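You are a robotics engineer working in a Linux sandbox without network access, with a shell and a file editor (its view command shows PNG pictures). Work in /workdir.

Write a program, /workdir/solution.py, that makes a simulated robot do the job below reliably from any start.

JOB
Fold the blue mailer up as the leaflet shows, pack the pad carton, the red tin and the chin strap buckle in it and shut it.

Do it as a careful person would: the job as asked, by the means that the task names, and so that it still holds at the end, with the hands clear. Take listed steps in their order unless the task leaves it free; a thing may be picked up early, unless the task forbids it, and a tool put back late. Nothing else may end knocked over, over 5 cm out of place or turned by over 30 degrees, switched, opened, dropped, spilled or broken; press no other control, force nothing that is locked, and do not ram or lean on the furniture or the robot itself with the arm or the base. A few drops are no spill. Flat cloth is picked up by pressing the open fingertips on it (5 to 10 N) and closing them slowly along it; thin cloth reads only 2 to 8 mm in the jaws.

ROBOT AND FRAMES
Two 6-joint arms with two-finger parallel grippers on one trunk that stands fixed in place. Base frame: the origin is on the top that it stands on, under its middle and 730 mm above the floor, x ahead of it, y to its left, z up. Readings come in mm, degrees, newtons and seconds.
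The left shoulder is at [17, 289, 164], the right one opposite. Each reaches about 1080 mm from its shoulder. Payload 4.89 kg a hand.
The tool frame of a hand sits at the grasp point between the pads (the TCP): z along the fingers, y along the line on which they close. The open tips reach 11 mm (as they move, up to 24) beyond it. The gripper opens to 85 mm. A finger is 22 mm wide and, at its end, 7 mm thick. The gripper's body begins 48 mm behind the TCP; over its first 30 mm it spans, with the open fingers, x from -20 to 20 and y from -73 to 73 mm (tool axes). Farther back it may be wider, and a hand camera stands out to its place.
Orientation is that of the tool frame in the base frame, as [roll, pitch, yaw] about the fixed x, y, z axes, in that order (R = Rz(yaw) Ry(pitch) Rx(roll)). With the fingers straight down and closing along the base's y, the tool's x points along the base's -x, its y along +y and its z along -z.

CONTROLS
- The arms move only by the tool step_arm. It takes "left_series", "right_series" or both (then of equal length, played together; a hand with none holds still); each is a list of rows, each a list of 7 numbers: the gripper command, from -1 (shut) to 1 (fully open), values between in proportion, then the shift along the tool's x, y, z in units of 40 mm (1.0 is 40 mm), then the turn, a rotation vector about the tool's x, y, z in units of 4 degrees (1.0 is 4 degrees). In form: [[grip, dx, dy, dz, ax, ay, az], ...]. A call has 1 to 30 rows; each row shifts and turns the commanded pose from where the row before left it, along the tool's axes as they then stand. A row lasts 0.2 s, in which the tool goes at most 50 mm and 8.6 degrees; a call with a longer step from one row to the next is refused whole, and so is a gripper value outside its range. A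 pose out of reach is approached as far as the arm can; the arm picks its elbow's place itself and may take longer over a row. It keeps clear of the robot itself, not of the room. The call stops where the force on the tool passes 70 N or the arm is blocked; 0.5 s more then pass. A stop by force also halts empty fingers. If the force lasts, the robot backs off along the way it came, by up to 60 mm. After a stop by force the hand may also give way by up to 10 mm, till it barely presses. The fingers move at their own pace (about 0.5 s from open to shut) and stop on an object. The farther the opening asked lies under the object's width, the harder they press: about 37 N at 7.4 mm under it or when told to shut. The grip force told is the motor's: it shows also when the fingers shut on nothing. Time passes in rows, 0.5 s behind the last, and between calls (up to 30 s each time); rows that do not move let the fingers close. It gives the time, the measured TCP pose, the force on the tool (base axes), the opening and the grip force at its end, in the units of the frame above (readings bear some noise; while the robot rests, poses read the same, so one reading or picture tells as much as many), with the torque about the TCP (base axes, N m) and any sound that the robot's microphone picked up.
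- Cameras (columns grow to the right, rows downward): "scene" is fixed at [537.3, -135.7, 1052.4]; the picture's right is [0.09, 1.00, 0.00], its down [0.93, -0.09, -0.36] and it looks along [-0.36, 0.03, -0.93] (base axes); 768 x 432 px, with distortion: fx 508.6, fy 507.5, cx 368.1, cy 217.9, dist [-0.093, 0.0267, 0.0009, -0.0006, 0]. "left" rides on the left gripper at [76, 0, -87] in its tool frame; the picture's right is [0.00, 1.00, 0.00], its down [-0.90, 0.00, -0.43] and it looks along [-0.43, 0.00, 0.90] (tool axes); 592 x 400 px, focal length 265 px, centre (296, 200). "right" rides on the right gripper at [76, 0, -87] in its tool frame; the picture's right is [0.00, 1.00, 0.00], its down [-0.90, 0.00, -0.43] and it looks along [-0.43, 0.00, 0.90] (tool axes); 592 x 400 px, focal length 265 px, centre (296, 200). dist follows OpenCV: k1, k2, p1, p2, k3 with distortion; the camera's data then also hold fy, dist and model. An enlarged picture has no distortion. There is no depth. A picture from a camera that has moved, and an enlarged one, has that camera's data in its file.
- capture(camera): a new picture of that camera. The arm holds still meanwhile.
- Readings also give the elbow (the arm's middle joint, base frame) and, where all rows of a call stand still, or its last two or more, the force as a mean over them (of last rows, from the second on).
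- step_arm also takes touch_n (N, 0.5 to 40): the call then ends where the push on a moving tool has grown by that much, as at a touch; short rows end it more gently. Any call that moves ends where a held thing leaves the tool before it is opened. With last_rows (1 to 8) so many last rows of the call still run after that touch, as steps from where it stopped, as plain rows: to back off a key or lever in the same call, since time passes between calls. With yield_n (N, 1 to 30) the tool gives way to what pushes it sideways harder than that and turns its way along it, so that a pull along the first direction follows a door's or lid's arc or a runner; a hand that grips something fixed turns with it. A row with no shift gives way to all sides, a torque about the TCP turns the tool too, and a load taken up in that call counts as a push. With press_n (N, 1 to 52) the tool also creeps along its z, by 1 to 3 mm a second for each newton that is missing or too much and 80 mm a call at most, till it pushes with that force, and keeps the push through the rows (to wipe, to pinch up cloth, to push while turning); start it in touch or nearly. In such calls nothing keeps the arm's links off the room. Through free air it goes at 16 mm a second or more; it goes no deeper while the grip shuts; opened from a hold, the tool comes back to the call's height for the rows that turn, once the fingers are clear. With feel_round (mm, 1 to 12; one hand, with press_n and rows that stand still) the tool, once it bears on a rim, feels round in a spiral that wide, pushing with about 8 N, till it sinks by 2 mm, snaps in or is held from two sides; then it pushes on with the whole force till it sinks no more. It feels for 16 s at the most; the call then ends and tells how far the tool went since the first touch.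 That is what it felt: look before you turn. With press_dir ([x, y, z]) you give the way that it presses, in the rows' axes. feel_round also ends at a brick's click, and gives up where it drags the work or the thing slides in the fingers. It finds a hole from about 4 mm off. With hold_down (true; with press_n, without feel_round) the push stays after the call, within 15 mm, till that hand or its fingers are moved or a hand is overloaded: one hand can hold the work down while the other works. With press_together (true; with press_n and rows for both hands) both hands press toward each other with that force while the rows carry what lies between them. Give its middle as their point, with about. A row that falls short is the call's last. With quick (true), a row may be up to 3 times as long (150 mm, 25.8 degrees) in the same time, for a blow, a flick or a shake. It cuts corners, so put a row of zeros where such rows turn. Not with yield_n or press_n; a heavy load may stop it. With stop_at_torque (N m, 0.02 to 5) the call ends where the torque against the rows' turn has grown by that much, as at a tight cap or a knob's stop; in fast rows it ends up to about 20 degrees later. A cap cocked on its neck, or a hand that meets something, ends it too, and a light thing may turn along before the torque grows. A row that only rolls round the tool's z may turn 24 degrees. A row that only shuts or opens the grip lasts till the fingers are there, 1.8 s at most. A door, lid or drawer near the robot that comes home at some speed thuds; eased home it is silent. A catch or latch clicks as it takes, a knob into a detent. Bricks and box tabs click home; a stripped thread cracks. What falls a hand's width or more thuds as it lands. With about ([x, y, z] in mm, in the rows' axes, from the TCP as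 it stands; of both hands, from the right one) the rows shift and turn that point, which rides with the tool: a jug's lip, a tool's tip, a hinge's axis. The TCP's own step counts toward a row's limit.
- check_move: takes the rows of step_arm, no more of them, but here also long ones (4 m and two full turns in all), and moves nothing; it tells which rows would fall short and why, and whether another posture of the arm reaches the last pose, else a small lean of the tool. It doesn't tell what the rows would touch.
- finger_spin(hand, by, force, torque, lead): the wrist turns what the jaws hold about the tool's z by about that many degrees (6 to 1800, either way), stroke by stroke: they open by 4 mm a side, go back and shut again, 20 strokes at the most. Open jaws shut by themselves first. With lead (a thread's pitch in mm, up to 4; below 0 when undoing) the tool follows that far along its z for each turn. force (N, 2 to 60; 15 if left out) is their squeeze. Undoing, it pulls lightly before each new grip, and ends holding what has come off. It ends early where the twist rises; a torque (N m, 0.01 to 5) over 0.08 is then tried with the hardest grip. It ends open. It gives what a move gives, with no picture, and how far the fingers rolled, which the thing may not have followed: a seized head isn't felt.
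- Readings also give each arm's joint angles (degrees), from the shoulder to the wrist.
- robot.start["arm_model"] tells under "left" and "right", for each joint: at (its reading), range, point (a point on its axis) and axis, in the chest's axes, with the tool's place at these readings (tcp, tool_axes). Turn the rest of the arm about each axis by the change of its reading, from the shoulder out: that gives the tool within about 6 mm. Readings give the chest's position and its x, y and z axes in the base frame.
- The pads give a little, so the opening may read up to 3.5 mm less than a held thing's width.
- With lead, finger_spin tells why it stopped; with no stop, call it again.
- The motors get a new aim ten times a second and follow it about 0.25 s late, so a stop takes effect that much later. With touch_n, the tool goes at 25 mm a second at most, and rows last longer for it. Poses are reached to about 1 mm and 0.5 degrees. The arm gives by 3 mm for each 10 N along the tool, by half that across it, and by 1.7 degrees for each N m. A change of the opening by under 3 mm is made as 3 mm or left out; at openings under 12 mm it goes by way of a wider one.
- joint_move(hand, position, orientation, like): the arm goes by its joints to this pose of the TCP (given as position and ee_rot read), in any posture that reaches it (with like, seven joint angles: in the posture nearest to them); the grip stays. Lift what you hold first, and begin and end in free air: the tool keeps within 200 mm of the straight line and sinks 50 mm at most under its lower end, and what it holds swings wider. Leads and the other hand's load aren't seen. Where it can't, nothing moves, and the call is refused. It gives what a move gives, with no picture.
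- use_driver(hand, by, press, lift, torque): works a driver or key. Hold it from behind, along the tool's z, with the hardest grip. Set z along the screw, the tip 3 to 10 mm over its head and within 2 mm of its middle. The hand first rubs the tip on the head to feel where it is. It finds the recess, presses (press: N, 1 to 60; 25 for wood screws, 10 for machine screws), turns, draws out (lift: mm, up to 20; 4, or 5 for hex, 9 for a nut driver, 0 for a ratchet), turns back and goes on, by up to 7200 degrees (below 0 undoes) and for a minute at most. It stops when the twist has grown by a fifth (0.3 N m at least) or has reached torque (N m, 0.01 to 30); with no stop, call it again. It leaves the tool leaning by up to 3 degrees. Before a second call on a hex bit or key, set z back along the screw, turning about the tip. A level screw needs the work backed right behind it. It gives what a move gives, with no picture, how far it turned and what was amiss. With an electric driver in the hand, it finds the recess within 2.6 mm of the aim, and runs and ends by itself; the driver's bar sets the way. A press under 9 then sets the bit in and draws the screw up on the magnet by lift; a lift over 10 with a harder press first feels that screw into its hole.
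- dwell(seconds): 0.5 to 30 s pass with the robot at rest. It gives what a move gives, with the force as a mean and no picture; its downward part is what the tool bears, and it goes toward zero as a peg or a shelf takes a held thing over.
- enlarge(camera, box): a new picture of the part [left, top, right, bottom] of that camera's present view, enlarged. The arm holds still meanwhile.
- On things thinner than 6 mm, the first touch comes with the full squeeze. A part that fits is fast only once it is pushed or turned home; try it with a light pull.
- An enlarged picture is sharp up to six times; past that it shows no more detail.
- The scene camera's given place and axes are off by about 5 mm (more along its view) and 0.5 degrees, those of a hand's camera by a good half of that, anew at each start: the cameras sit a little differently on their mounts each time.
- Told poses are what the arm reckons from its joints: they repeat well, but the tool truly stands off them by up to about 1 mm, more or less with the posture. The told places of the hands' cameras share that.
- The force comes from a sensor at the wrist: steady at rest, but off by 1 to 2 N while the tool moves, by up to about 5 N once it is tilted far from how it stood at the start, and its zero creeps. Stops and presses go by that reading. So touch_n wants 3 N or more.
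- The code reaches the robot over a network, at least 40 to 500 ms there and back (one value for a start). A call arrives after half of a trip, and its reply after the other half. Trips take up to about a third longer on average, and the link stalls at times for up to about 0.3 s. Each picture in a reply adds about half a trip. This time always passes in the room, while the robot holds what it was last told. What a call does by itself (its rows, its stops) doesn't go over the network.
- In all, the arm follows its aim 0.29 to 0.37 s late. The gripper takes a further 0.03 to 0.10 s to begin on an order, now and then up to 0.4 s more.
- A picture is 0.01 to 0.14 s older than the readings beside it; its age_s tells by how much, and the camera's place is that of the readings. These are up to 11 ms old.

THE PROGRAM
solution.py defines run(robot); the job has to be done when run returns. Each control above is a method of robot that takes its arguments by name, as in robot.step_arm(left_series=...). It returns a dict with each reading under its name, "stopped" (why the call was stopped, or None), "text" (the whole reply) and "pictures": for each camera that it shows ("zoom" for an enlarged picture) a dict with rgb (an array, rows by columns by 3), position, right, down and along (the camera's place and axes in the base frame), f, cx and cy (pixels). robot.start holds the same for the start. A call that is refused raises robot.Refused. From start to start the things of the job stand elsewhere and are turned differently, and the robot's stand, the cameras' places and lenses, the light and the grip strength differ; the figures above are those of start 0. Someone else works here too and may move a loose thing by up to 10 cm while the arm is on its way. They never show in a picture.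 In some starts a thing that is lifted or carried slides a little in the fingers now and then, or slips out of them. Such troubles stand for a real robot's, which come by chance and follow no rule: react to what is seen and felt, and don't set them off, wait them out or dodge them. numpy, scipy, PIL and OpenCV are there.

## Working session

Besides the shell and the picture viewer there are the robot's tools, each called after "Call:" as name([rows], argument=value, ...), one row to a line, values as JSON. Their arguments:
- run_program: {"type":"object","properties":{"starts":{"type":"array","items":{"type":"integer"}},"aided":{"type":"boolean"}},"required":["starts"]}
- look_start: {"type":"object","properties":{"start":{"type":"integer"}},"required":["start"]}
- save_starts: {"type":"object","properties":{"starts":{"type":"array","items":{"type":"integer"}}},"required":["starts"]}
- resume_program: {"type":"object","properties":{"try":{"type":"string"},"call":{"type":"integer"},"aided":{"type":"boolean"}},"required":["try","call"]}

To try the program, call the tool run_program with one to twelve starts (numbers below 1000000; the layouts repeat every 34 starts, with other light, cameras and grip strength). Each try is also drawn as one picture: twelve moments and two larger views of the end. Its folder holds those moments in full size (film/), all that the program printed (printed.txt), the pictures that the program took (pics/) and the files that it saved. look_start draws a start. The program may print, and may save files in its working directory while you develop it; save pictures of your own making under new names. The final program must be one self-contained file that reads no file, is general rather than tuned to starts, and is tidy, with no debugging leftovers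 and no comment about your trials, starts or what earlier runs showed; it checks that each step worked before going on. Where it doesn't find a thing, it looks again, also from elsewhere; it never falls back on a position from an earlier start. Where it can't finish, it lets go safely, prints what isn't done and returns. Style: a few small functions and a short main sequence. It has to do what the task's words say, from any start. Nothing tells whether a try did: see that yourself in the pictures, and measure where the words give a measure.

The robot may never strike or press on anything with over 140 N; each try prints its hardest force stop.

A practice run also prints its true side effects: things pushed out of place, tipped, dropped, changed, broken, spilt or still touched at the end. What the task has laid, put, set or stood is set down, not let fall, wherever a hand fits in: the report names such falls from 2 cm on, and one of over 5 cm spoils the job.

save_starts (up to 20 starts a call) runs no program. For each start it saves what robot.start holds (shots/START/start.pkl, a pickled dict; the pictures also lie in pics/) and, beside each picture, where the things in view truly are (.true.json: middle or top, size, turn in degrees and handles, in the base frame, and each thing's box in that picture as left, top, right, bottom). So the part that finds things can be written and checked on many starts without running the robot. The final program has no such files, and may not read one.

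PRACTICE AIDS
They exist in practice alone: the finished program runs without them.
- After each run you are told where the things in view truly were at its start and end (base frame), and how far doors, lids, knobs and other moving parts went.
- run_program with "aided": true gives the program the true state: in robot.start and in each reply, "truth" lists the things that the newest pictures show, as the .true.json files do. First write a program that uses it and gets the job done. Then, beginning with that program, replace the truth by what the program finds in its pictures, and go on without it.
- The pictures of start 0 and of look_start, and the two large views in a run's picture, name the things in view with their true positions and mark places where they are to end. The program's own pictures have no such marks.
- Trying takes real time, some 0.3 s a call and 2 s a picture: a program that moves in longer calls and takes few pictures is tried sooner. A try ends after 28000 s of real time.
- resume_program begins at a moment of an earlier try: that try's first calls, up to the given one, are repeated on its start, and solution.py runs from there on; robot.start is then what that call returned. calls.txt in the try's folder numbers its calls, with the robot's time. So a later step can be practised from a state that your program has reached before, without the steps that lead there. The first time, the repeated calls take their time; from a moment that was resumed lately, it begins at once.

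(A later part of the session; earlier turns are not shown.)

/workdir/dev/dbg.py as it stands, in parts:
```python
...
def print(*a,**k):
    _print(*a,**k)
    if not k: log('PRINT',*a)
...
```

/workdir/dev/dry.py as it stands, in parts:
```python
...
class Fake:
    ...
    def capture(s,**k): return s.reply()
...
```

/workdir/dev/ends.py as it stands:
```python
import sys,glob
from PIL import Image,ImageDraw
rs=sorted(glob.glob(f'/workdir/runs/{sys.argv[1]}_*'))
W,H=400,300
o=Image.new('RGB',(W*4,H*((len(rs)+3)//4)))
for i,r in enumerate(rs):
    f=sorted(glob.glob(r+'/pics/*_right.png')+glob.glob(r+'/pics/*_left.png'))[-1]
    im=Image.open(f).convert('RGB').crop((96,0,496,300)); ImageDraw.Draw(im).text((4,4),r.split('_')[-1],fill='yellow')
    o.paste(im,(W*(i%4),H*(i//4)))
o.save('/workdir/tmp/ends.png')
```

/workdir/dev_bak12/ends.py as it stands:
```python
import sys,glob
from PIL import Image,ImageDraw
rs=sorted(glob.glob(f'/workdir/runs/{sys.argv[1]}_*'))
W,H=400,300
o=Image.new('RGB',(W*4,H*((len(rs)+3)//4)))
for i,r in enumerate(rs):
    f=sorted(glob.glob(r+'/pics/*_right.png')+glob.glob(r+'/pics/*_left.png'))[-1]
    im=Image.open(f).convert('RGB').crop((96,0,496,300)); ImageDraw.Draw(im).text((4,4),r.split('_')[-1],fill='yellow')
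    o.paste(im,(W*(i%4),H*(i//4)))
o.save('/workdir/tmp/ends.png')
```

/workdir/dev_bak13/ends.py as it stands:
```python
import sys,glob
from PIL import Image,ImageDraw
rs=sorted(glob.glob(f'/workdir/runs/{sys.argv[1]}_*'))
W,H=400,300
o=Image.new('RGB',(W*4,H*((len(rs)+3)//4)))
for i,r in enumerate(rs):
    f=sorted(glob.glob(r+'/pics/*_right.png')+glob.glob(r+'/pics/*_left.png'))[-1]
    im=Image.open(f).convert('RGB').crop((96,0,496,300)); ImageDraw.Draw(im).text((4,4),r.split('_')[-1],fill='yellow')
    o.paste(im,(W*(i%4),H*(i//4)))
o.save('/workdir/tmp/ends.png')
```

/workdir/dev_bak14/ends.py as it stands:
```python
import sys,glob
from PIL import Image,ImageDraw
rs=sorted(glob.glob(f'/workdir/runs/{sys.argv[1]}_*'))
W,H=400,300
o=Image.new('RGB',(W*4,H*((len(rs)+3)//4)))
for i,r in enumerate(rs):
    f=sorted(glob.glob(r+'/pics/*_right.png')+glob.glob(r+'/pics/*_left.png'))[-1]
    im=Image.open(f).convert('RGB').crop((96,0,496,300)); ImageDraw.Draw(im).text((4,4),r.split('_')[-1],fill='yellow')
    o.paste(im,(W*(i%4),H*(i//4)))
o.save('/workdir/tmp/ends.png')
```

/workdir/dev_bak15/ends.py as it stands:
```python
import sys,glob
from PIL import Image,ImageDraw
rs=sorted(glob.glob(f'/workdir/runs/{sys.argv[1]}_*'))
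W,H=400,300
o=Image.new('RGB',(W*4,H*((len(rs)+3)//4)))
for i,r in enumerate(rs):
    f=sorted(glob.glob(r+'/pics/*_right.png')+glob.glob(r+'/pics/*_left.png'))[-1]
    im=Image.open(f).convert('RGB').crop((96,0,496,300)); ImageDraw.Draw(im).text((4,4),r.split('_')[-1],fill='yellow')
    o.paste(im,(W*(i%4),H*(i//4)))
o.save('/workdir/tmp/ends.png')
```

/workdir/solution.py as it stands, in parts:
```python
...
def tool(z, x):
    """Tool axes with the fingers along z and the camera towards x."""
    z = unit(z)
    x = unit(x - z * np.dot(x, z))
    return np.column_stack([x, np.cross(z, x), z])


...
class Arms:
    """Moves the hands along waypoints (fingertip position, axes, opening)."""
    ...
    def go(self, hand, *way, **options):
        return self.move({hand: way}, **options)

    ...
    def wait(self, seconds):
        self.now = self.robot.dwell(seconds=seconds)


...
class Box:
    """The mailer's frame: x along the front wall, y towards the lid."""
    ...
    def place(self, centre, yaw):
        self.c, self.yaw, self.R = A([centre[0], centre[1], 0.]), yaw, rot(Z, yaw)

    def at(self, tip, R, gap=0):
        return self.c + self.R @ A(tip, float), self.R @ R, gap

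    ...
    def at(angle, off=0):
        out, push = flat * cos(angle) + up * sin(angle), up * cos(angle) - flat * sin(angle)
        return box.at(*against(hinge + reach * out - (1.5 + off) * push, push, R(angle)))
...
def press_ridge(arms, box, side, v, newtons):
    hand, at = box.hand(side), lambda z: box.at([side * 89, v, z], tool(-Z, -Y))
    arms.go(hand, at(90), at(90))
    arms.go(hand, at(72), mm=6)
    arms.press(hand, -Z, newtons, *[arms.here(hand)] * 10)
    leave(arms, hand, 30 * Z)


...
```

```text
truly, at the start (base frame, mm): blue mailer middle [242.0, -80.0, 2.0], turned 99.0 degrees; pad carton middle [261.0, -421.0, 9.0], turned -144.0 degrees; blue mailer inside top [238.0, -81.0, 3.0], turned 99.0 degrees; red tin middle [81.0, 88.0, 9.0], turned 111.0 degrees; chin strap buckle middle [117.0, 250.0, 8.0], turned 59.0 degrees; blue mailer right front ear middle [309.0, 47.0, 2.0], turned to -0.0 degrees (shut 90.0, open 0.0); blue mailer front wall middle [328.0, -66.0, 2.0], turned to 0.0 degrees (shut 90.0, open 0.0); blue mailer left inner wall middle [274.0, -272.0, 2.0], turned to 0.0 degrees (shut 90.0, open 0.0); blue mailer left front ear middle [346.0, -180.0, 2.0], turned to -0.0 degrees (shut 90.0, open 0.0); blue mailer right outer wall middle [221.0, 43.0, 2.0], turned to -0.0 degrees (shut 90.0, open 0.0); blue mailer left wall top middle [268.0, -238.0, 2.0], turned to 0.0 degrees (shut 90.0, open 0.0); blue mailer right wall top middle [216.0, 77.0, 2.0], turned to 0.0 degrees (shut 90.0, open 0.0); blue mailer right inner wall middle [210.0, 111.0, 2.0], turned to 0.0 degrees (shut 90.0, open 0.0); blue mailer left outer wall middle [262.0, -204.0, 2.0], turned to -0.0 degrees (shut 90.0, open 0.0); vice screw bar middle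 [380.0, 428.0, 216.0], turned to -0.0 degrees (shut 0.0, open 200.0); blue mailer right back ear middle [138.0, 19.0, 2.0], turned to 0.0 degrees (shut 90.0, open 0.0)
truly, at the end (base frame, mm): blue mailer middle [263.0, -51.0, 2.0], turned -76.0 degrees; pad carton middle [276.0, -100.0, 12.0], turned 18.0 degrees; blue mailer inside top [266.0, -50.0, 3.0], turned -76.0 degrees; red tin middle [271.0, 8.0, 12.0], turned -56.0 degrees; chin strap buckle middle [251.0, -41.0, 11.0], turned -166.0 degrees; vice screw bar middle [380.0, 428.0, 216.0], turned to -0.0 degrees (shut 0.0, open 200.0); vice jaw middle [380.0, 503.0, 240.0], slid to -0.0 (shut 0.0, open 80.0); blue mailer right wall top middle [284.0, -138.0, 65.0], turned to 81.7 degrees (shut 90.0, open 0.0); blue mailer right outer wall middle [285.0, -142.0, 33.0], turned to 89.6 degrees (shut 90.0, open 0.0); blue mailer right lid wing middle [284.0, -130.0, 39.0], turned to 90.9 degrees (shut 90.0, open 0.0); blue mailer right inner wall middle [284.0, -135.0, 35.0], turned to 97.6 degrees (shut 90.0, open 0.0); blue mailer right front ear middle [254.0, -146.0, 32.0], turned to 89.5 degrees (shut 90.0, open 0.0); blue mailer lid middle [263.0, -51.0, 62.0], turned to 91.5 degrees (shut 90.0, open 0.0); blue mailer back wall middle [317.0, -37.0, 33.0], turned to 90.9 degrees (shut 90.0, open 0.0); blue mailer left wall top middle [241.0, 37.0, 65.0], turned to 86.0 degrees (shut 90.0, open 0.0); blue mailer tuck flap middle [210.0, -64.0, 32.0], turned to 88.1 degrees (shut 90.0, open 0.0)
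truly, parts that move: blue mailer right front ear turns from 90 (shut) to 0 (open) degrees: -0 at the start, -24.9 to 143.6 on the way, 89.5 at the end; blue mailer front wall turns from 90 (shut) to 0 (open) degrees: 0 at the start, 0 to 145.4 on the way, 89.4 at the end; blue mailer left inner wall turns from 90 (shut) to 0 (open) degrees: 0 at the start, 0 to 108.3 on the way, 93.3 at the end; blue mailer left front ear turns from 90 (shut) to 0 (open) degrees: -0 at the start, -24.9 to 144.3 on the way, 89.5 at the end; blue mailer right outer wall turns from 90 (shut) to 0 (open) degrees: -0 at the start, -0 to 91 on the way, 89.6 at the end; blue mailer left wall top turns from 90 (shut) to 0 (open) degrees: 0 at the start, -0.7 to 99.5 on the way, 86 at the end; blue mailer right wall top turns from 90 (shut) to 0 (open) degrees: 0 at the start, 0 to 91.5 on the way, 81.7 at the end; blue mailer right inner wall turns from 90 (shut) to 0 (open) degrees: 0 at the start, 0 to 109.8 on the way, 97.6 at the end
The mailer is folded, packed and shut.

start 529: the program ran to its end; ended at 1206 s after 435 calls; force stops 0; side effects: none; picture: runs/103_start529/film.png
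truly, at the start (base frame, mm): blue mailer middle [235.0, 5.0, 2.0], turned 86.0 degrees; pad carton middle [194.0, -347.0, 9.0], turned 107.0 degrees; vice screw bar middle [430.0, 478.0, 216.0], turned to -0.0 degrees (shut 0.0, open 200.0); blue mailer left front ear middle [314.0, -116.0, 2.0], turned to -0.0 degrees (shut 90.0, open 0.0); sanding block middle [760.0, 678.0, 185.0], turned -6.0 degrees
truly, at the end (base frame, mm): blue mailer middle [309.0, -50.0, 2.0], turned -76.0 degrees; pad carton middle [317.0, -102.0, 12.0], turned -163.0 degrees; blue mailer inside top [313.0, -50.0, 3.0], turned -76.0 degrees; red tin middle [318.0, 8.0, 12.0], turned 144.0 degrees; chin strap buckle middle [298.0, -42.0, 11.0], turned 13.0 degrees; blue mailer right wall top middle [330.0, -138.0, 65.0], turned to 86.0 degrees (shut 90.0, open 0.0); blue mailer right outer wall middle [331.0, -141.0, 33.0], turned to 89.6 degrees (shut 90.0, open 0.0); blue mailer right lid wing middle [329.0, -129.0, 39.0], turned to 91.4 degrees (shut 90.0, open 0.0); blue mailer right inner wall middle [329.0, -134.0, 34.0], turned to 93.4 degrees (shut 90.0, open 0.0); blue mailer right front ear middle [299.0, -146.0, 32.0], turned to 89.5 degrees (shut 90.0, open 0.0); blue mailer lid middle [309.0, -50.0, 62.0], turned to 91.5 degrees (shut 90.0, open 0.0); blue mailer left wall top middle [287.0, 37.0, 65.0], turned to 88.3 degrees (shut 90.0, open 0.0); blue mailer back wall middle [363.0, -37.0, 33.0], turned to 90.9 degrees (shut 90.0, open 0.0); blue mailer left outer wall middle [286.0, 40.0, 33.0], turned to 89.6 degrees (shut 90.0, open 0.0); blue mailer tuck flap middle [256.0, -63.0, 32.0], turned to 88.1 degrees (shut 90.0, open 0.0); blue mailer front wall middle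 [253.0, -64.0, 33.0], turned to 89.3 degrees (shut 90.0, open 0.0)
truly, parts that move: vice screw bar turns from 0 (shut) to 200 (open) degrees: -0 at the start, -0 to -0 on the way, -0 at the end; blue mailer left front ear turns from 90 (shut) to 0 (open) degrees: -0 at the start, -26.4 to 144 on the way, 89.5 at the end; blue mailer right inner wall turns from 90 (shut) to 0 (open) degrees: 0 at the start, 0 to 109.6 on the way, 93.4 at the end; blue mailer right wall top turns from 90 (shut) to 0 (open) degrees: 0 at the start, 0 to 98.8 on the way, 86 at the end; blue mailer right outer wall turns from 90 (shut) to 0 (open) degrees: -0 at the start, -0 to 90.4 on the way, 89.6 at the end; blue mailer right back ear turns from 90 (shut) to 0 (open) degrees: 0 at the start, -36.9 to 144.8 on the way, 89.5 at the end; blue mailer front wall turns from 90 (shut) to 0 (open) degrees: 0 at the start, 0 to 146 on the way, 89.3 at the end; blue mailer back wall turns from 90 (shut) to 0 (open) degrees: -0 at the start, -0 to 150.2 on the way, 90.9 at the end
The mailer is folded, packed and shut.

start 530: the program ran to its end; ended at 1042 s after 403 calls; force stops 0; side effects: none; picture: runs/103_start530/film.png
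truly, at the start (base frame, mm): blue mailer middle [248.0, -29.0, 2.0], turned 102.0 degrees; pad carton middle [223.0, -367.0, 9.0], turned 79.0 degrees; blue mailer inside top [244.0, -30.0, 3.0], turned 102.0 degrees; red tin middle [248.0, 305.0, 9.0], turned 160.0 degrees; chin strap buckle middle [303.0, 212.0, 8.0], turned -124.0 degrees
truly, at the end (base frame, mm): blue mailer middle [260.0, -49.0, 2.0], turned -76.0 degrees; pad carton middle [271.0, -100.0, 12.0], turned -163.0 degrees; blue mailer inside top [264.0, -48.0, 3.0], turned -76.0 degrees; red tin middle [267.0, 8.0, 12.0], turned 76.0 degrees; chin strap buckle middle [251.0, -40.0, 11.0], turned -166.0 degrees; vice screw bar middle [380.0, 528.0, 216.0], turned to -0.0 degrees (shut 0.0, open 200.0); blue mailer right wall top middle [282.0, -137.0, 65.0], turned to 87.1 degrees (shut 90.0, open 0.0); vice jaw middle [380.0, 602.0, 240.0], slid to -0.0 (shut 0.0, open 80.0); blue mailer right outer wall middle [282.0, -140.0, 33.0], turned to 89.6 degrees (shut 90.0, open 0.0); blue mailer right lid wing middle [281.0, -129.0, 39.0], turned to 89.8 degrees (shut 90.0, open 0.0); blue mailer right inner wall middle [281.0, -133.0, 34.0], turned to 92.3 degrees (shut 90.0, open 0.0); blue mailer right front ear middle [251.0, -145.0, 32.0], turned to 89.5 degrees (shut 90.0, open 0.0); blue mailer lid middle [261.0, -49.0, 62.0], turned to 91.5 degrees (shut 90.0, open 0.0); blue mailer back wall middle [314.0, -36.0, 33.0], turned to 90.9 degrees (shut 90.0, open 0.0); blue mailer left wall top middle [238.0, 38.0, 65.0], turned to 87.6 degrees (shut 90.0, open 0.0); blue mailer tuck flap middle [208.0, -62.0, 32.0], turned to 88.1 degrees (shut 90.0, open 0.0)
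truly, parts that move: blue mailer left inner wall turns from 90 (shut) to 0 (open) degrees: 0 at the start, 0 to 107.6 on the way, 91.7 at the end; blue mailer right front ear turns from 90 (shut) to 0 (open) degrees: -0 at the start, -24.6 to 144.8 on the way, 89.5 at the end; blue mailer left wall top turns from 90 (shut) to 0 (open) degrees: 0 at the start, -0.7 to 99.5 on the way, 87.6 at the end; blue mailer left front ear turns from 90 (shut) to 0 (open) degrees: -0 at the start, -24.6 to 144.2 on the way, 89.5 at the end; blue mailer left outer wall turns from 90 (shut) to 0 (open) degrees: -0 at the start, -0 to 90.4 on the way, 89.6 at the end; blue mailer right wall top turns from 90 (shut) to 0 (open) degrees: 0 at the start, 0 to 99.1 on the way, 87.1 at the end; blue mailer right inner wall turns from 90 (shut) to 0 (open) degrees: 0 at the start, 0 to 109.9 on the way, 92.3 at the end; blue mailer right outer wall turns from 90 (shut) to 0 (open) degrees: -0 at the start, -0 to 90.4 on the way, 89.6 at the end
The mailer is folded, packed and shut.

start 531: the program ran to its end; ended at 1204 s after 425 calls; force stops 0; side effects: none; picture: runs/103_start531/film.png
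truly, at the start (base frame, mm): blue mailer middle [229.0, -31.0, 2.0], turned 70.0 degrees; pad carton middle [251.0, -427.0, 9.0], turned -90.0 degrees; blue mailer inside top [225.0, -30.0, 3.0], turned 70.0 degrees; red tin middle [205.0, 224.0, 9.0], turned -86.0 degrees; chin strap buckle middle [92.0, 267.0, 8.0], turned -121.0 degrees; vice screw bar middle [380.0, 528.0, 216.0], turned to -0.0 degrees (shut 0.0, open 200.0); blue mailer left front ear middle [270.0, -169.0, 2.0], turned to -0.0 degrees (shut 90.0, open 0.0); blue mailer front wall middle [311.0, -62.0, 2.0], turned to 0.0 degrees (shut 90.0, open 0.0); vice jaw middle [380.0, 602.0, 240.0], slid to -0.0 (shut 0.0, open 80.0); blue mailer right front ear middle [350.0, 46.0, 2.0], turned to -0.0 degrees (shut 90.0, open 0.0)
truly, at the end (base frame, mm): blue mailer middle [261.0, -52.0, 2.0], turned -76.0 degrees; pad carton middle [273.0, -102.0, 12.0], turned -162.0 degrees; blue mailer inside top [265.0, -51.0, 3.0], turned -76.0 degrees; red tin middle [270.0, 8.0, 12.0], turned 119.0 degrees; chin strap buckle middle [249.0, -42.0, 11.0], turned 17.0 degrees; vice screw bar middle [380.0, 528.0, 216.0], turned to -0.0 degrees (shut 0.0, open 200.0); blue mailer right wall top middle [283.0, -140.0, 65.0], turned to 88.0 degrees (shut 90.0, open 0.0); vice jaw middle [380.0, 602.0, 240.0], slid to -0.0 (shut 0.0, open 80.0); blue mailer right outer wall middle [283.0, -143.0, 33.0], turned to 89.6 degrees (shut 90.0, open 0.0); blue mailer right lid wing middle [281.0, -131.0, 39.0], turned to 92.1 degrees (shut 90.0, open 0.0); blue mailer right inner wall middle [282.0, -136.0, 34.0], turned to 91.3 degrees (shut 90.0, open 0.0); blue mailer right front ear middle [252.0, -147.0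, 32.0], turned to 89.5 degrees (shut 90.0, open 0.0); blue mailer lid middle [262.0, -52.0, 62.0], turned to 91.5 degrees (shut 90.0, open 0.0); blue mailer back wall middle [315.0, -39.0, 33.0], turned to 90.9 degrees (shut 90.0, open 0.0); blue mailer left wall top middle [240.0, 35.0, 65.0], turned to 87.3 degrees (shut 90.0, open 0.0); blue mailer tuck flap middle [209.0, -65.0, 32.0], turned to 88.1 degrees (shut 90.0, open 0.0)
truly, parts that move: vice screw bar turns from 0 (shut) to 200 (open) degrees: -0 at the start, -0 to -0 on the way, -0 at the end; blue mailer left front ear turns from 90 (shut) to 0 (open) degrees: -0 at the start, -26.2 to 144.7 on the way, 89.5 at the end; blue mailer front wall turns from 90 (shut) to 0 (open) degrees: 0 at the start, 0 to 145.9 on the way, 89.3 at the end; vice jaw slides from 0 (shut) to 80 (open) mm: -0 at the start, -0 to -0 on the way, -0 at the end; blue mailer right front ear turns from 90 (shut) to 0 (open) degrees: -0 at the start, -26.2 to 147.7 on the way, 89.5 at the end; blue mailer right inner wall turns from 90 (shut) to 0 (open) degrees: 0 at the start, 0 to 110.7 on the way, 91.3 at the end; blue mailer right wall top turns from 90 (shut) to 0 (open) degrees: 0 at the start, 0 to 99.2 on the way, 88 at the end; blue mailer right outer wall turns from 90 (shut) to 0 (open) degrees: -0 at the start, -0 to 90.4 on the way, 89.6 at the end
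The mailer is folded, packed and shut.

start 532: the program ran to its end; ended at 1166 s after 422 calls; force stops 0; side effects: none; picture: runs/103_start532/film.png
truly, at the start (base frame, mm): blue mailer middle [198.0, -20.0, 2.0], turned 117.0 degrees; pad carton middle [247.0, -378.0, 9.0], turned -39.0 degrees; blue mailer inside top [194.0, -22.0, 3.0], turned 117.0 degrees; red tin middle [230.0, 256.0, 9.0], turned 10.0 degrees; chin strap buckle middle [132.0, 266.0, 8.0], turned -173.0 degrees; blue mailer left front ear middle [328.0, -82.0, 2.0], turned to -0.0 degrees (shut 90.0, open 0.0); blue mailer left inner wall middle [287.0, -193.0, 2.0], turned to 0.0 degrees (shut 90.0, open 0.0); blue mailer left wall top middle [272.0, -162.0, 2.0], turned to 0.0 degrees (shut 90.0, open 0.0); blue mailer right front ear middle [222.0, 122.0, 2.0], turned to -0.0 degrees (shut 90.0, open 0.0); blue mailer left outer wall middle [255.0, -131.0, 2.0], turned to -0.0 degrees (shut 90.0, open 0.0); blue mailer front wall middle [276.0, 20.0, 2.0], turned to 0.0 degrees (shut 90.0, open 0.0)
truly, at the end (base frame, mm): blue mailer middle [260.0, -51.0, 2.0], turned -76.0 degrees; pad carton middle [269.0, -103.0, 12.0], turned 14.0 degrees; blue mailer inside top [264.0, -50.0, 3.0], turned -76.0 degrees; red tin middle [267.0, 7.0, 12.0], turned -179.0 degrees; chin strap buckle middle [247.0, -42.0, 11.0], turned 14.0 degrees; blue mailer right wall top middle [281.0, -138.0, 65.0], turned to 86.3 degrees (shut 90.0, open 0.0); blue mailer right outer wall middle [282.0, -142.0, 33.0], turned to 89.6 degrees (shut 90.0, open 0.0); blue mailer right lid wing middle [280.0, -129.0, 39.0], turned to 91.5 degrees (shut 90.0, open 0.0);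 blue mailer right inner wall middle [280.0, -135.0, 34.0], turned to 93.1 degrees (shut 90.0, open 0.0); blue mailer right front ear middle [250.0, -146.0, 32.0], turned to 89.5 degrees (shut 90.0, open 0.0); blue mailer lid middle [260.0, -51.0, 62.0], turned to 91.5 degrees (shut 90.0, open 0.0); blue mailer back wall middle [314.0, -37.0, 33.0], turned to 90.9 degrees (shut 90.0, open 0.0); blue mailer left wall top middle [238.0, 37.0, 65.0], turned to 88.5 degrees (shut 90.0, open 0.0); blue mailer tuck flap middle [207.0, -64.0, 32.0], turned to 88.1 degrees (shut 90.0, open 0.0); blue mailer front wall middle [204.0, -64.0, 33.0], turned to 89.3 degrees (shut 90.0, open 0.0); blue mailer left outer wall middle [237.0, 40.0, 33.0], turned to 89.6 degrees (shut 90.0, open 0.0)
truly, parts that move: blue mailer left front ear turns from 90 (shut) to 0 (open) degrees: -0 at the start, -24.3 to 143.5 on the way, 89.5 at the end; blue mailer left inner wall turns from 90 (shut) to 0 (open) degrees: 0 at the start, 0 to 109 on the way, 90.8 at the end; blue mailer left wall top turns from 90 (shut) to 0 (open) degrees: 0 at the start, -0.8 to 99.5 on the way, 88.5 at the end; blue mailer right front ear turns from 90 (shut) to 0 (open) degrees: -0 at the start, -24.3 to 145.3 on the way, 89.5 at the end; blue mailer left outer wall turns from 90 (shut) to 0 (open) degrees: -0 at the start, -0 to 90.4 on the way, 89.6 at the end; blue mailer front wall turns from 90 (shut) to 0 (open) degrees: 0 at the start, 0 to 145.3 on the way, 89.3 at the end; blue mailer right outer wall turns from 90 (shut) to 0 (open) degrees: -0 at the start, -0 to 90.5 on the way, 89.6 at the end; blue mailer right wall top turns from 90 (shut) to 0 (open) degrees: 0 at the start, 0 to 98.3 on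 the way, 86.3 at the end
The mailer is folded, packed and shut.

start 533: the program ran to its end; ended at 1085 s after 426 calls; force stops 0; side effects: none; picture: runs/103_start533/film.png
truly, at the start (base frame, mm): blue mailer middle [224.0, -164.0, 2.0], turned 70.0 degrees; pad carton middle [318.0, -388.0, 9.0], turned -154.0 degrees; blue mailer inside top [220.0, -163.0, 3.0], turned 70.0 degrees; red tin middle [186.0, 114.0, 9.0], turned -8.0 degrees; chin strap buckle middle [305.0, 251.0, 8.0], turned 45.0 degrees; blue mailer left front ear middle [267.0, -301.0, 2.0], turned to -0.0 degrees (shut 90.0, open 0.0); blue mailer front wall middle [307.0, -193.0, 2.0], turned to 0.0 degrees (shut 90.0, open 0.0); blue mailer right front ear middle [344.0, -85.0, 2.0], turned to -0.0 degrees (shut 90.0, open 0.0); blue mailer left outer wall middle [182.0, -282.0, 2.0], turned to -0.0 degrees (shut 90.0, open 0.0); vice screw bar middle [430.0, 428.0, 216.0], turned to -0.0 degrees (shut 0.0, open 200.0); blue mailer left wall top middle [171.0, -315.0, 2.0], turned to 0.0 degrees (shut 90.0, open 0.0); blue mailer left inner wall middle [159.0, -347.0, 2.0], turned to 0.0 degrees (shut 90.0, open 0.0)
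truly, at the end (base frame, mm): blue mailer middle [309.0, -51.0, 2.0], turned -76.0 degrees; pad carton middle [322.0, -98.0, 12.0], turned 21.0 degrees; blue mailer inside top [313.0, -50.0, 3.0], turned -76.0 degrees; red tin middle [316.0, 10.0, 12.0], turned -122.0 degrees; chin strap buckle middle [298.0, -41.0, 11.0], turned -164.0 degrees; vice screw bar middle [430.0, 428.0, 216.0], turned to -0.0 degrees (shut 0.0, open 200.0); vice jaw middle [430.0, 503.0, 240.0], slid to -0.0 (shut 0.0, open 80.0); blue mailer right wall top middle [330.0, -139.0, 65.0], turned to 88.4 degrees (shut 90.0, open 0.0); blue mailer right outer wall middle [331.0, -142.0, 33.0], turned to 89.6 degrees (shut 90.0, open 0.0); blue mailer right lid wing middle [329.0, -130.0, 39.0], turned to 91.1 degrees (shut 90.0, open 0.0); blue mailer right inner wall middle [329.0, -135.0, 34.0], turned to 91.0 degrees (shut 90.0, open 0.0); blue mailer right front ear middle [299.0, -146.0, 32.0], turned to 89.5 degrees (shut 90.0, open 0.0); blue mailer lid middle [309.0, -51.0, 62.0], turned to 91.5 degrees (shut 90.0, open 0.0); blue mailer back wall middle [363.0, -37.0, 33.0], turned to 90.9 degrees (shut 90.0, open 0.0); blue mailer left wall top middle [287.0, 37.0, 65.0], turned to 87.3 degrees (shut 90.0, open 0.0); blue mailer tuck flap middle [256.0, -64.0, 32.0], turned to 88.1 degrees (shut 90.0, open 0.0)
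truly, parts that move: blue mailer left front ear turns from 90 (shut) to 0 (open) degrees: -0 at the start, -27.2 to 145.2 on the way, 89.5 at the end; blue mailer front wall turns from 90 (shut) to 0 (open) degrees: 0 at the start, 0 to 146.3 on the way, 89.3 at the end; blue mailer right front ear turns from 90 (shut) to 0 (open) degrees: -0 at the start, -27.2 to 149 on the way, 89.5 at the end; blue mailer left outer wall turns from 90 (shut) to 0 (open) degrees: -0 at the start, -0 to 90.4 on the way, 89.6 at the end; vice screw bar turns from 0 (shut) to 200 (open) degrees: -0 at the start, -0 to -0 on the way, -0 at the end; blue mailer left wall top turns from 90 (shut) to 0 (open) degrees: 0 at the start, -0.7 to 99.5 on the way, 87.3 at the end; blue mailer left inner wall turns from 90 (shut) to 0 (open) degrees: 0 at the start, 0 to 108.8 on the way, 92 at the end; vice jaw slides from 0 (shut) to 80 (open) mm: -0 at the start, -0 to -0 on the way, -0 at the end
The mailer is folded, packed and shut.

start 534: the program ran to its end; ended at 1091 s after 406 calls; force stops 0; side effects: none; picture: runs/103_start534/film.png
truly, at the start (base frame, mm): blue mailer middle [262.0, -208.0, 2.0], turned 51.0 degrees; pad carton middle [286.0, -461.0, 9.0], turned 51.0 degrees; blue mailer inside top [259.0, -206.0, 3.0], turned 51.0 degrees; red tin middle [290.0, 193.0, 9.0], turned -86.0 degrees; chin strap buckle middle [234.0, 94.0, 8.0], turned -95.0 degrees; blue mailer right inner wall middle [385.0, -58.0, 2.0], turned to 0.0 degrees (shut 90.0, open 0.0); blue mailer right wall top middle [363.0, -85.0, 2.0], turned to 0.0 degrees (shut 90.0, open 0.0); blue mailer right outer wall middle [341.0, -112.0, 2.0], turned to -0.0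 degrees (shut 90.0, open 0.0); blue mailer right back ear middle [268.0, -65.0, 2.0], turned to 0.0 degrees (shut 90.0, open 0.0); blue mailer right front ear middle [402.0, -174.0, 2.0], turned to -0.0 degrees (shut 90.0, open 0.0); blue mailer right lid wing middle [193.0, -16.0, 2.0], turned to 0.0 degrees (shut 90.0, open 0.0); blue mailer back wall middle [194.0, -153.0, 2.0], turned to -0.0 degrees (shut 90.0, open 0.0); blue mailer front wall middle [330.0, -264.0, 2.0], turned to 0.0 degrees (shut 90.0, open 0.0); blue mailer lid middle [127.0, -98.0, 2.0], turned to -0.0 degrees (shut 90.0, open 0.0); vice screw bar middle [430.0, 378.0, 216.0], turned to -0.0 degrees (shut 0.0, open 200.0)
truly, at the end (base frame, mm): blue mailer middle [310.0, -52.0, 2.0], turned -76.0 degrees; pad carton middle [323.0, -104.0, 12.0], turned -163.0 degrees; blue mailer inside top [314.0, -51.0, 3.0], turned -76.0 degrees; red tin middle [318.0, 10.0, 12.0], turned 119.0 degrees; chin strap buckle middle [302.0, -43.0, 11.0], turned 14.0 degrees; vice screw bar middle [430.0, 378.0, 216.0], turned to -0.0 degrees (shut 0.0, open 200.0); vice jaw middle [430.0, 452.0, 240.0], slid to -0.0 (shut 0.0, open 80.0); blue mailer right wall top middle [333.0, -139.0, 65.0], turned to 90.2 degrees (shut 90.0, open 0.0); blue mailer right outer wall middle [333.0, -142.0, 33.0], turned to 89.6 degrees (shut 90.0, open 0.0); blue mailer right lid wing middle [332.0, -130.0, 39.0], turned to 90.9 degrees (shut 90.0, open 0.0); blue mailer right inner wall middle [332.0, -135.0, 34.0], turned to 89.1 degrees (shut 90.0, open 0.0); blue mailer right front ear middle [302.0, -147.0, 32.0], turned to 89.5 degrees (shut 90.0, open 0.0); blue mailer lid middle [311.0, -52.0, 62.0], turned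 to 91.5 degrees (shut 90.0, open 0.0); blue mailer back wall middle [365.0, -38.0, 33.0], turned to 90.9 degrees (shut 90.0, open 0.0); blue mailer left wall top middle [288.0, 36.0, 65.0], turned to 88.9 degrees (shut 90.0, open 0.0); blue mailer tuck flap middle [258.0, -65.0, 32.0], turned to 88.1 degrees (shut 90.0, open 0.0)
truly, parts that move: blue mailer right inner wall turns from 90 (shut) to 0 (open) degrees: 0 at the start, 0 to 107.5 on the way, 89.1 at the end; blue mailer right wall top turns from 90 (shut) to 0 (open) degrees: 0 at the start, 0 to 99.1 on the way, 90.2 at the end; blue mailer right outer wall turns from 90 (shut) to 0 (open) degrees: -0 at the start, -0 to 90.4 on the way, 89.6 at the end; blue mailer right back ear turns from 90 (shut) to 0 (open) degrees: 0 at the start, -38.8 to 146.2 on the way, 89.5 at the end; blue mailer right front ear turns from 90 (shut) to 0 (open) degrees: -0 at the start, -27.9 to 145.4 on the way, 89.5 at the end; blue mailer right lid wing turns from 90 (shut) to 0 (open) degrees: 0 at the start, -1.4 to 156.1 on the way, 90.9 at the end; blue mailer back wall turns from 90 (shut) to 0 (open) degrees: -0 at the start, -0 to 150.7 on the way, 90.9 at the end; blue mailer front wall turns from 90 (shut) to 0 (open) degrees: 0 at the start, 0 to 146.7 on the way, 89.3 at the end
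The mailer is folded, packed and shut.

start 535: the program ran to its end; ended at 1000 s after 410 calls; force stops 0; side effects: none; picture: runs/103_start535/film.png
truly, at the start (base frame, mm): blue mailer middle [261.0, -16.0, 2.0], turned 117.0 degrees; pad carton middle [325.0, -311.0, 9.0], turned 66.0 degrees; blue mailer inside top [258.0, -18.0, 3.0], turned 117.0 degrees; red tin middle [45.0, 180.0, 9.0], turned -107.0 degrees; chin strap buckle middle [304.0, 210.0, 8.0], turned -150.0 degrees; blue mailer left inner wall middle [349.0, -189.0, 2.0], turned to 0.0 degrees (shut 90.0, open 0.0); blue mailer right front ear middle [286.0, 125.0, 2.0], turned to -0.0 degrees (shut 90.0, open 0.0); blue mailer left wall top middle [334.0, -159.0, 2.0], turned to 0.0 degrees (shut 90.0, open 0.0); blue mailer front wall middle [339.0, 23.0, 2.0], turned to 0.0 degrees (shut 90.0, open 0.0); blue mailer left front ear middle [391.0, -79.0, 2.0], turned to -0.0 degrees (shut 90.0, open 0.0); blue mailer left outer wall middle [318.0, -128.0, 2.0], turned to -0.0 degrees (shut 90.0, open 0.0); blue mailer left back ear middle [236.0, -158.0, 2.0], turned to 0.0 degrees (shut 90.0, open 0.0); blue mailer right outer wall middle [204.0, 95.0, 2.0], turned to -0.0 degrees (shut 90.0, open 0.0)
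truly, at the end (base frame, mm): blue mailer middle [310.0, -51.0, 2.0], turned -76.0 degrees; pad carton middle [321.0, -101.0, 12.0], turned -164.0 degrees; blue mailer inside top [314.0, -50.0, 3.0], turned -76.0 degrees; red tin middle [315.0, 9.0, 12.0], turned -111.0 degrees; chin strap buckle middle [300.0, -42.0, 11.0], turned 15.0 degrees; blue mailer right wall top middle [332.0, -139.0, 65.0], turned to 88.4 degrees (shut 90.0, open 0.0); blue mailer right outer wall middle [333.0, -142.0, 33.0], turned to 89.6 degrees (shut 90.0, open 0.0); blue mailer right lid wing middle [331.0, -130.0, 39.0], turned to 90.3 degrees (shut 90.0, open 0.0); blue mailer right inner wall middle [331.0, -135.0, 34.0], turned to 91.0 degrees (shut 90.0, open 0.0); blue mailer right front ear middle [301.0, -146.0, 32.0], turned to 89.5 degrees (shut 90.0, open 0.0); blue mailer lid middle [310.0, -51.0, 62.0], turned to 91.5 degrees (shut 90.0, open 0.0); blue mailer back wall middle [364.0, -37.0, 33.0], turned to 90.9 degrees (shut 90.0, open 0.0); blue mailer left wall top middle [288.0, 37.0, 65.0], turned to 88.1 degrees (shut 90.0, open 0.0); blue mailer tuck flap middle [258.0, -64.0, 32.0], turned to 88.1 degrees (shut 90.0, open 0.0); blue mailer front wall middle [255.0, -65.0, 33.0], turned to 89.4 degrees (shut 90.0, open 0.0); blue mailer left outer wall middle [287.0, 40.0, 33.0], turned to 89.6 degrees (shut 90.0, open 0.0)
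truly, parts that move: blue mailer left inner wall turns from 90 (shut) to 0 (open) degrees: 0 at the start, 0 to 109.4 on the way, 91.3 at the end; blue mailer right front ear turns from 90 (shut) to 0 (open) degrees: -0 at the start, -21.9 to 144.6 on the way, 89.5 at the end; blue mailer left wall top turns from 90 (shut) to 0 (open) degrees: 0 at the start, -0.6 to 99.4 on the way, 88.1 at the end; blue mailer front wall turns from 90 (shut) to 0 (open) degrees: 0 at the start, 0 to 144.4 on the way, 89.4 at the end; blue mailer left front ear turns from 90 (shut) to 0 (open) degrees: -0 at the start, -21.9 to 144.1 on the way, 89.5 at the end; blue mailer left outer wall turns from 90 (shut) to 0 (open) degrees: -0 at the start, -0.1 to 90.4 on the way, 89.6 at the end; blue mailer left back ear turns from 90 (shut) to 0 (open) degrees: 0 at the start, -43.6 to 145.8 on the way, 89.5 at the end; blue mailer right outer wall turns from 90 (shut) to 0 (open) degrees: -0 at the start, -0 to 90.4 on the way, 89.6 at the end
The mailer is folded, packed and shut.

start 536: the program ran to its end; ended at 1074 s after 423 calls; force stops 0; side effects: none; picture: runs/103_start536/film.png
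truly, at the start (base frame, mm): blue mailer middle [228.0, 17.0, 2.0], turned 119.0 degrees; pad carton middle [113.0, -259.0, 9.0], turned -159.0 degrees; blue mailer inside top [225.0, 15.0, 3.0], turned 119.0 degrees; red tin middle [191.0, 293.0, 9.0], turned 167.0 degrees; chin strap buckle middle [306.0, 219.0, 8.0], turned -142.0 degrees; vice screw bar middle [380.0, 528.0, 216.0], turned to -0.0 degrees (shut 0.0, open 200.0); blue mailer left front ear middle [359.0, -42.0, 2.0], turned to -0.0 degrees (shut 90.0, open 0.0); blue mailer left inner wall middle [321.0, -153.0, 2.0], turned to 0.0 degrees (shut 90.0, open 0.0); blue mailer left wall top middle [305.0, -123.0, 2.0], turned to 0.0 degrees (shut 90.0, open 0.0); blue mailer left outer wall middle [288.0, -93.0, 2.0], turned to -0.0 degrees (shut 90.0, open 0.0); blue mailer front wall middle [305.0, 59.0, 2.0], turned to 0.0 degrees (shut 90.0, open 0.0)
truly, at the end (base frame, mm): blue mailer middle [264.0, -52.0, 2.0], turned -76.0 degrees; pad carton middle [275.0, -101.0, 12.0], turned 18.0 degrees; blue mailer inside top [267.0, -51.0, 3.0], turned -76.0 degrees; red tin middle [270.0, 9.0, 12.0], turned 39.0 degrees; chin strap buckle middle [252.0, -42.0, 11.0], turned -166.0 degrees; vice screw bar middle [380.0, 528.0, 216.0], turned to -0.0 degrees (shut 0.0, open 200.0); blue mailer right wall top middle [285.0, -140.0, 65.0], turned to 89.2 degrees (shut 90.0, open 0.0); vice jaw middle [380.0, 602.0, 240.0], slid to -0.0 (shut 0.0, open 80.0); blue mailer right outer wall middle [285.0, -143.0, 33.0], turned to 89.6 degrees (shut 90.0, open 0.0); blue mailer right lid wing middle [284.0, -131.0, 39.0], turned to 91.5 degrees (shut 90.0, open 0.0); blue mailer right inner wall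 middle [284.0, -136.0, 34.0], turned to 90.1 degrees (shut 90.0, open 0.0); blue mailer right front ear middle [254.0, -147.0, 32.0], turned to 89.5 degrees (shut 90.0, open 0.0); blue mailer lid middle [264.0, -52.0, 62.0], turned to 91.5 degrees (shut 90.0, open 0.0); blue mailer back wall middle [318.0, -39.0, 33.0], turned to 90.9 degrees (shut 90.0, open 0.0); blue mailer left wall top middle [242.0, 36.0, 65.0], turned to 88.2 degrees (shut 90.0, open 0.0); blue mailer tuck flap middle [211.0, -65.0, 32.0], turned to 88.1 degrees (shut 90.0, open 0.0)
truly, parts that move: vice screw bar turns from 0 (shut) to 200 (open) degrees: -0 at the start, -0 to -0 on the way, -0 at the end; blue mailer left front ear turns from 90 (shut) to 0 (open) degrees: -0 at the start, -21.8 to 144 on the way, 89.5 at the end; blue mailer left inner wall turns from 90 (shut) to 0 (open) degrees: 0 at the start, 0 to 108.8 on the way, 91.1 at the end; blue mailer left wall top turns from 90 (shut) to 0 (open) degrees: 0 at the start, -0.7 to 99.5 on the way, 88.2 at the end; blue mailer left outer wall turns from 90 (shut) to 0 (open) degrees: -0 at the start, -0 to 90.4 on the way, 89.6 at the end; blue mailer front wall turns from 90 (shut) to 0 (open) degrees: 0 at the start, 0 to 144.4 on the way, 89.4 at the end; blue mailer right front ear turns from 90 (shut) to 0 (open) degrees: -0 at the start, -21.8 to 148.8 on the way, 89.5 at the end; blue mailer right outer wall turns from 90 (shut) to 0 (open) degrees: -0 at the start, -0 to 90.4 on the way, 89.6 at the end
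The mailer is folded, packed and shut.
```

```bash
cd /workdir && python3 dev/ends.py 103; cmp solution.py runs/103_start536/solution.py && cmp solution.py runs/099_start501/solution.py && echo "solution.py is the tested file"; grep -n "open(\|truth\|imwrite\|pickle" solution.py; for d in runs/099_* runs/102_* runs/103_*; do grep -v "^The mailer is folded" $d/printed.txt | sed "s|^|$d: |" | cut -c1-150; done; ls -d runs/099_* runs/102_* runs/103_* | sed 's/.*start//' | awk '{print $1%34}' | sort -un | wc -l
```

```text
solution.py is the tested file
runs/099_start502: Interrupted: stopped in row 5 (left hand): the force on the tool passed its limit at 70 N (the readings are from after the stop); t
runs/102_start522: Interrupted: the side wall has not creased
runs/102_start589: Interrupted: right hand out of reach, approached as far as the arm can: row 2 (row 2: the arm would meet the robot's body; short by
runs/102_start589: Interrupted: right hand out of reach, approached as far as the arm can: row 2 (row 2: the arm would meet the robot's body; short by
34
```

View /workdir/tmp/ends.png

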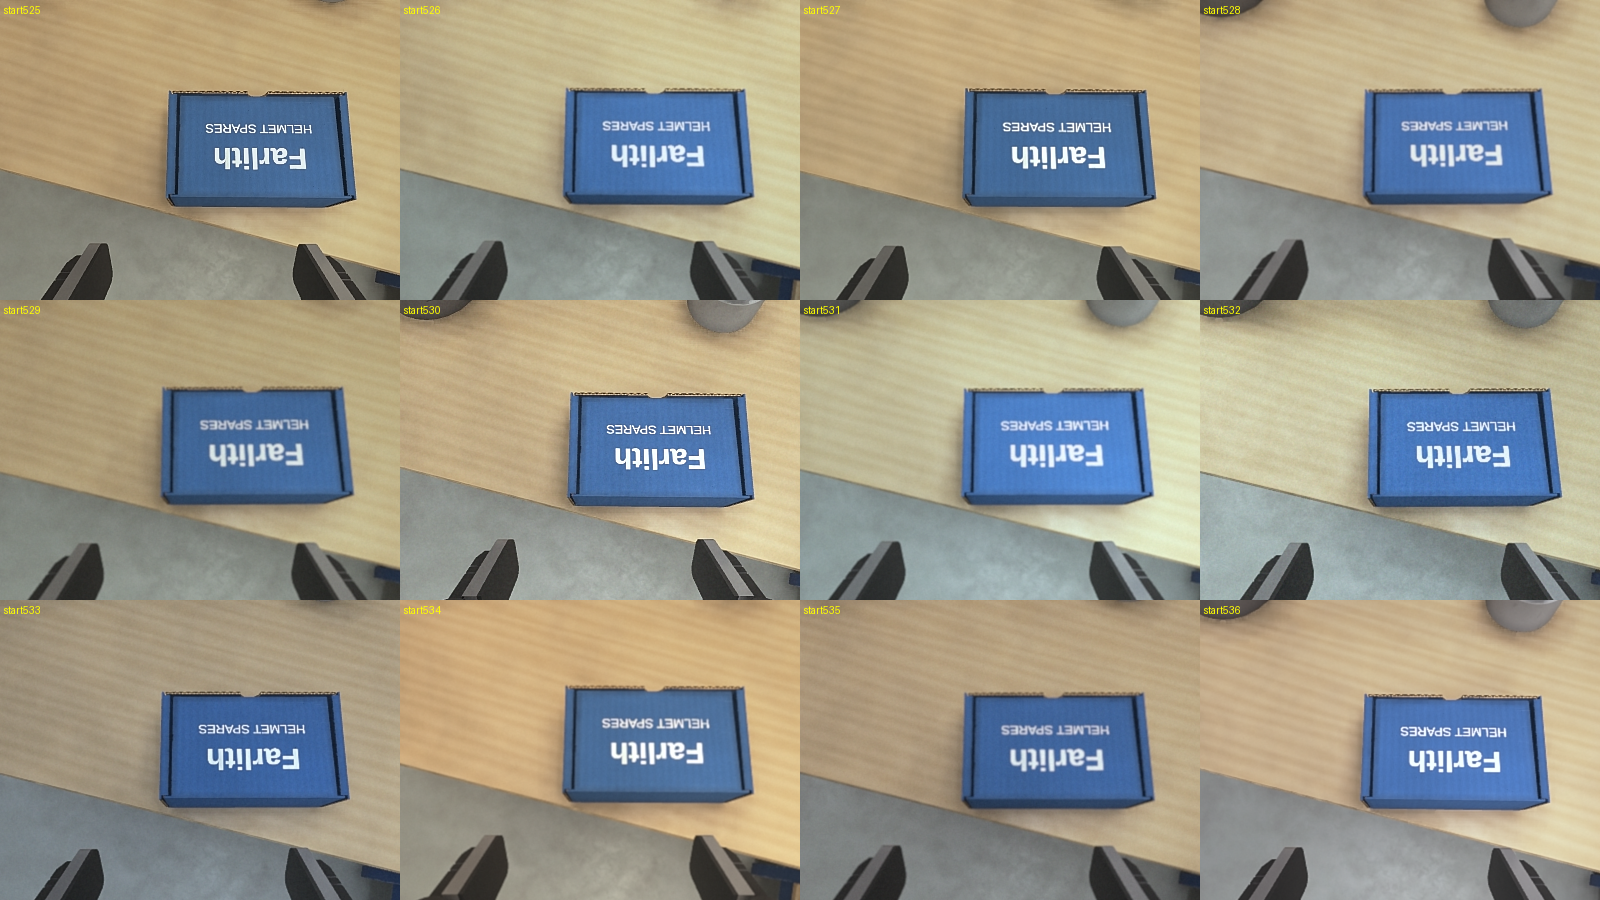

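View /workdir/runs/103_start528/film.png

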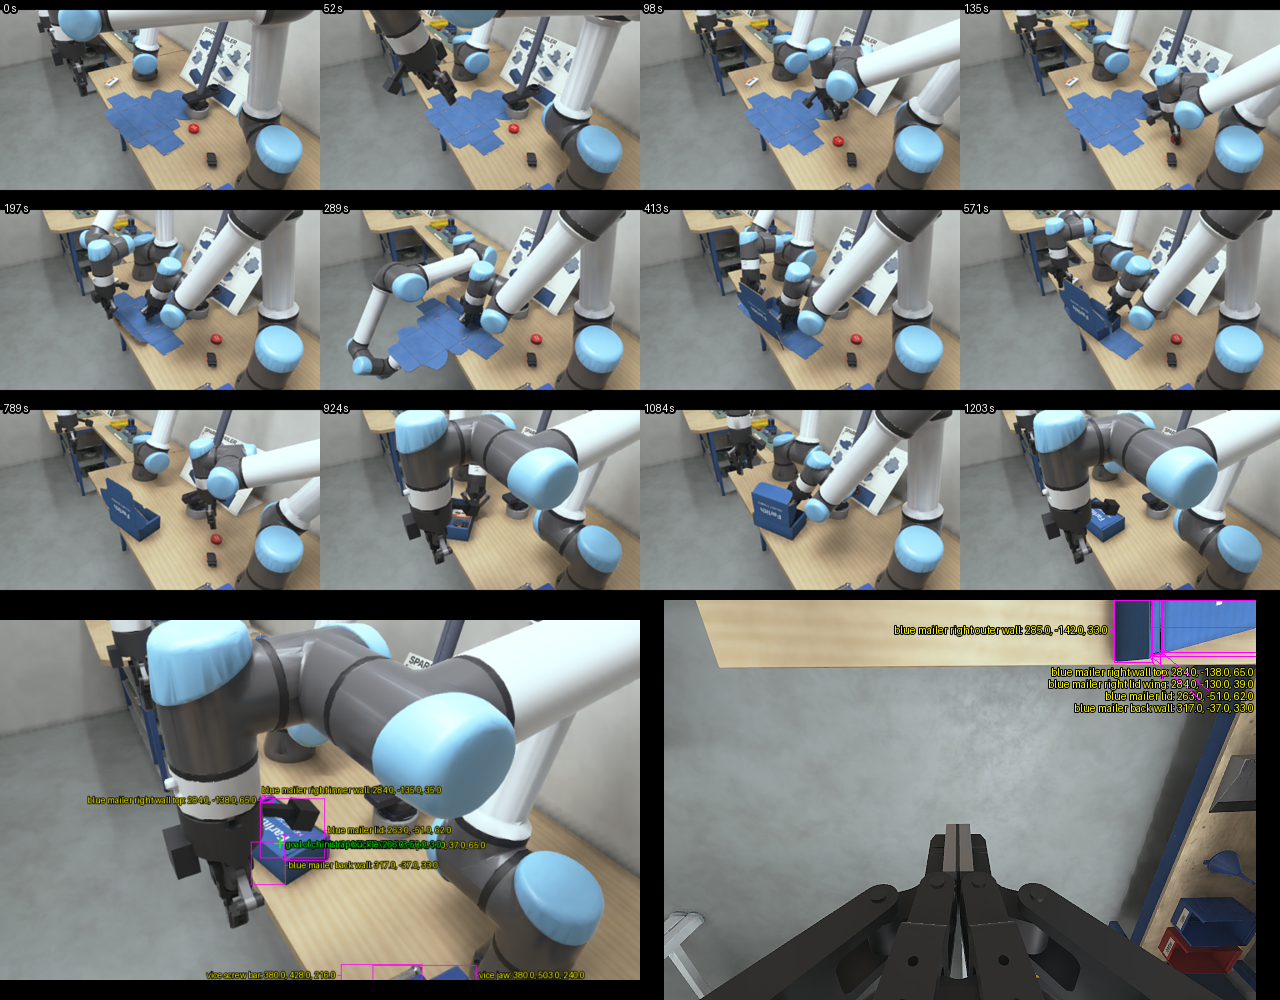

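```bash
cd /workdir && tail -2 runs/103_start528/calls.txt && cp tmp/final_v7.py solution.py && cat >> solution.py <<'E'


def run(robot):
    arms, box = Arms(robot), Box()
    box.place((262.5, -51), -76)
    box.edge = 350
    def tell(label):
        r = robot.capture(camera='right')
        print(label, 'clicks', arms.clicks, [(t.get('name'), {k: v for k, v in t.items() if 'turn' in k or 'angle' in k or k in ('at', 'joint')}) for t in r.get('truth', []) if 'right wall top' in str(t.get('name')) or 'right inner' in str(t.get('name'))])
    up = lambda: arms.go('right', box.at([89, 0, 200], tool(-Z, -Y), 0))
    up(); tell('before')
    for n in (18, 28, 40):
        press_ridge(arms, box, 1, 0, n)
        up(); arms.wait(10); tell(f'after {n}')
E
```

```text
424 1199.0 s step_arm
425 1202.8 s step_arm
```

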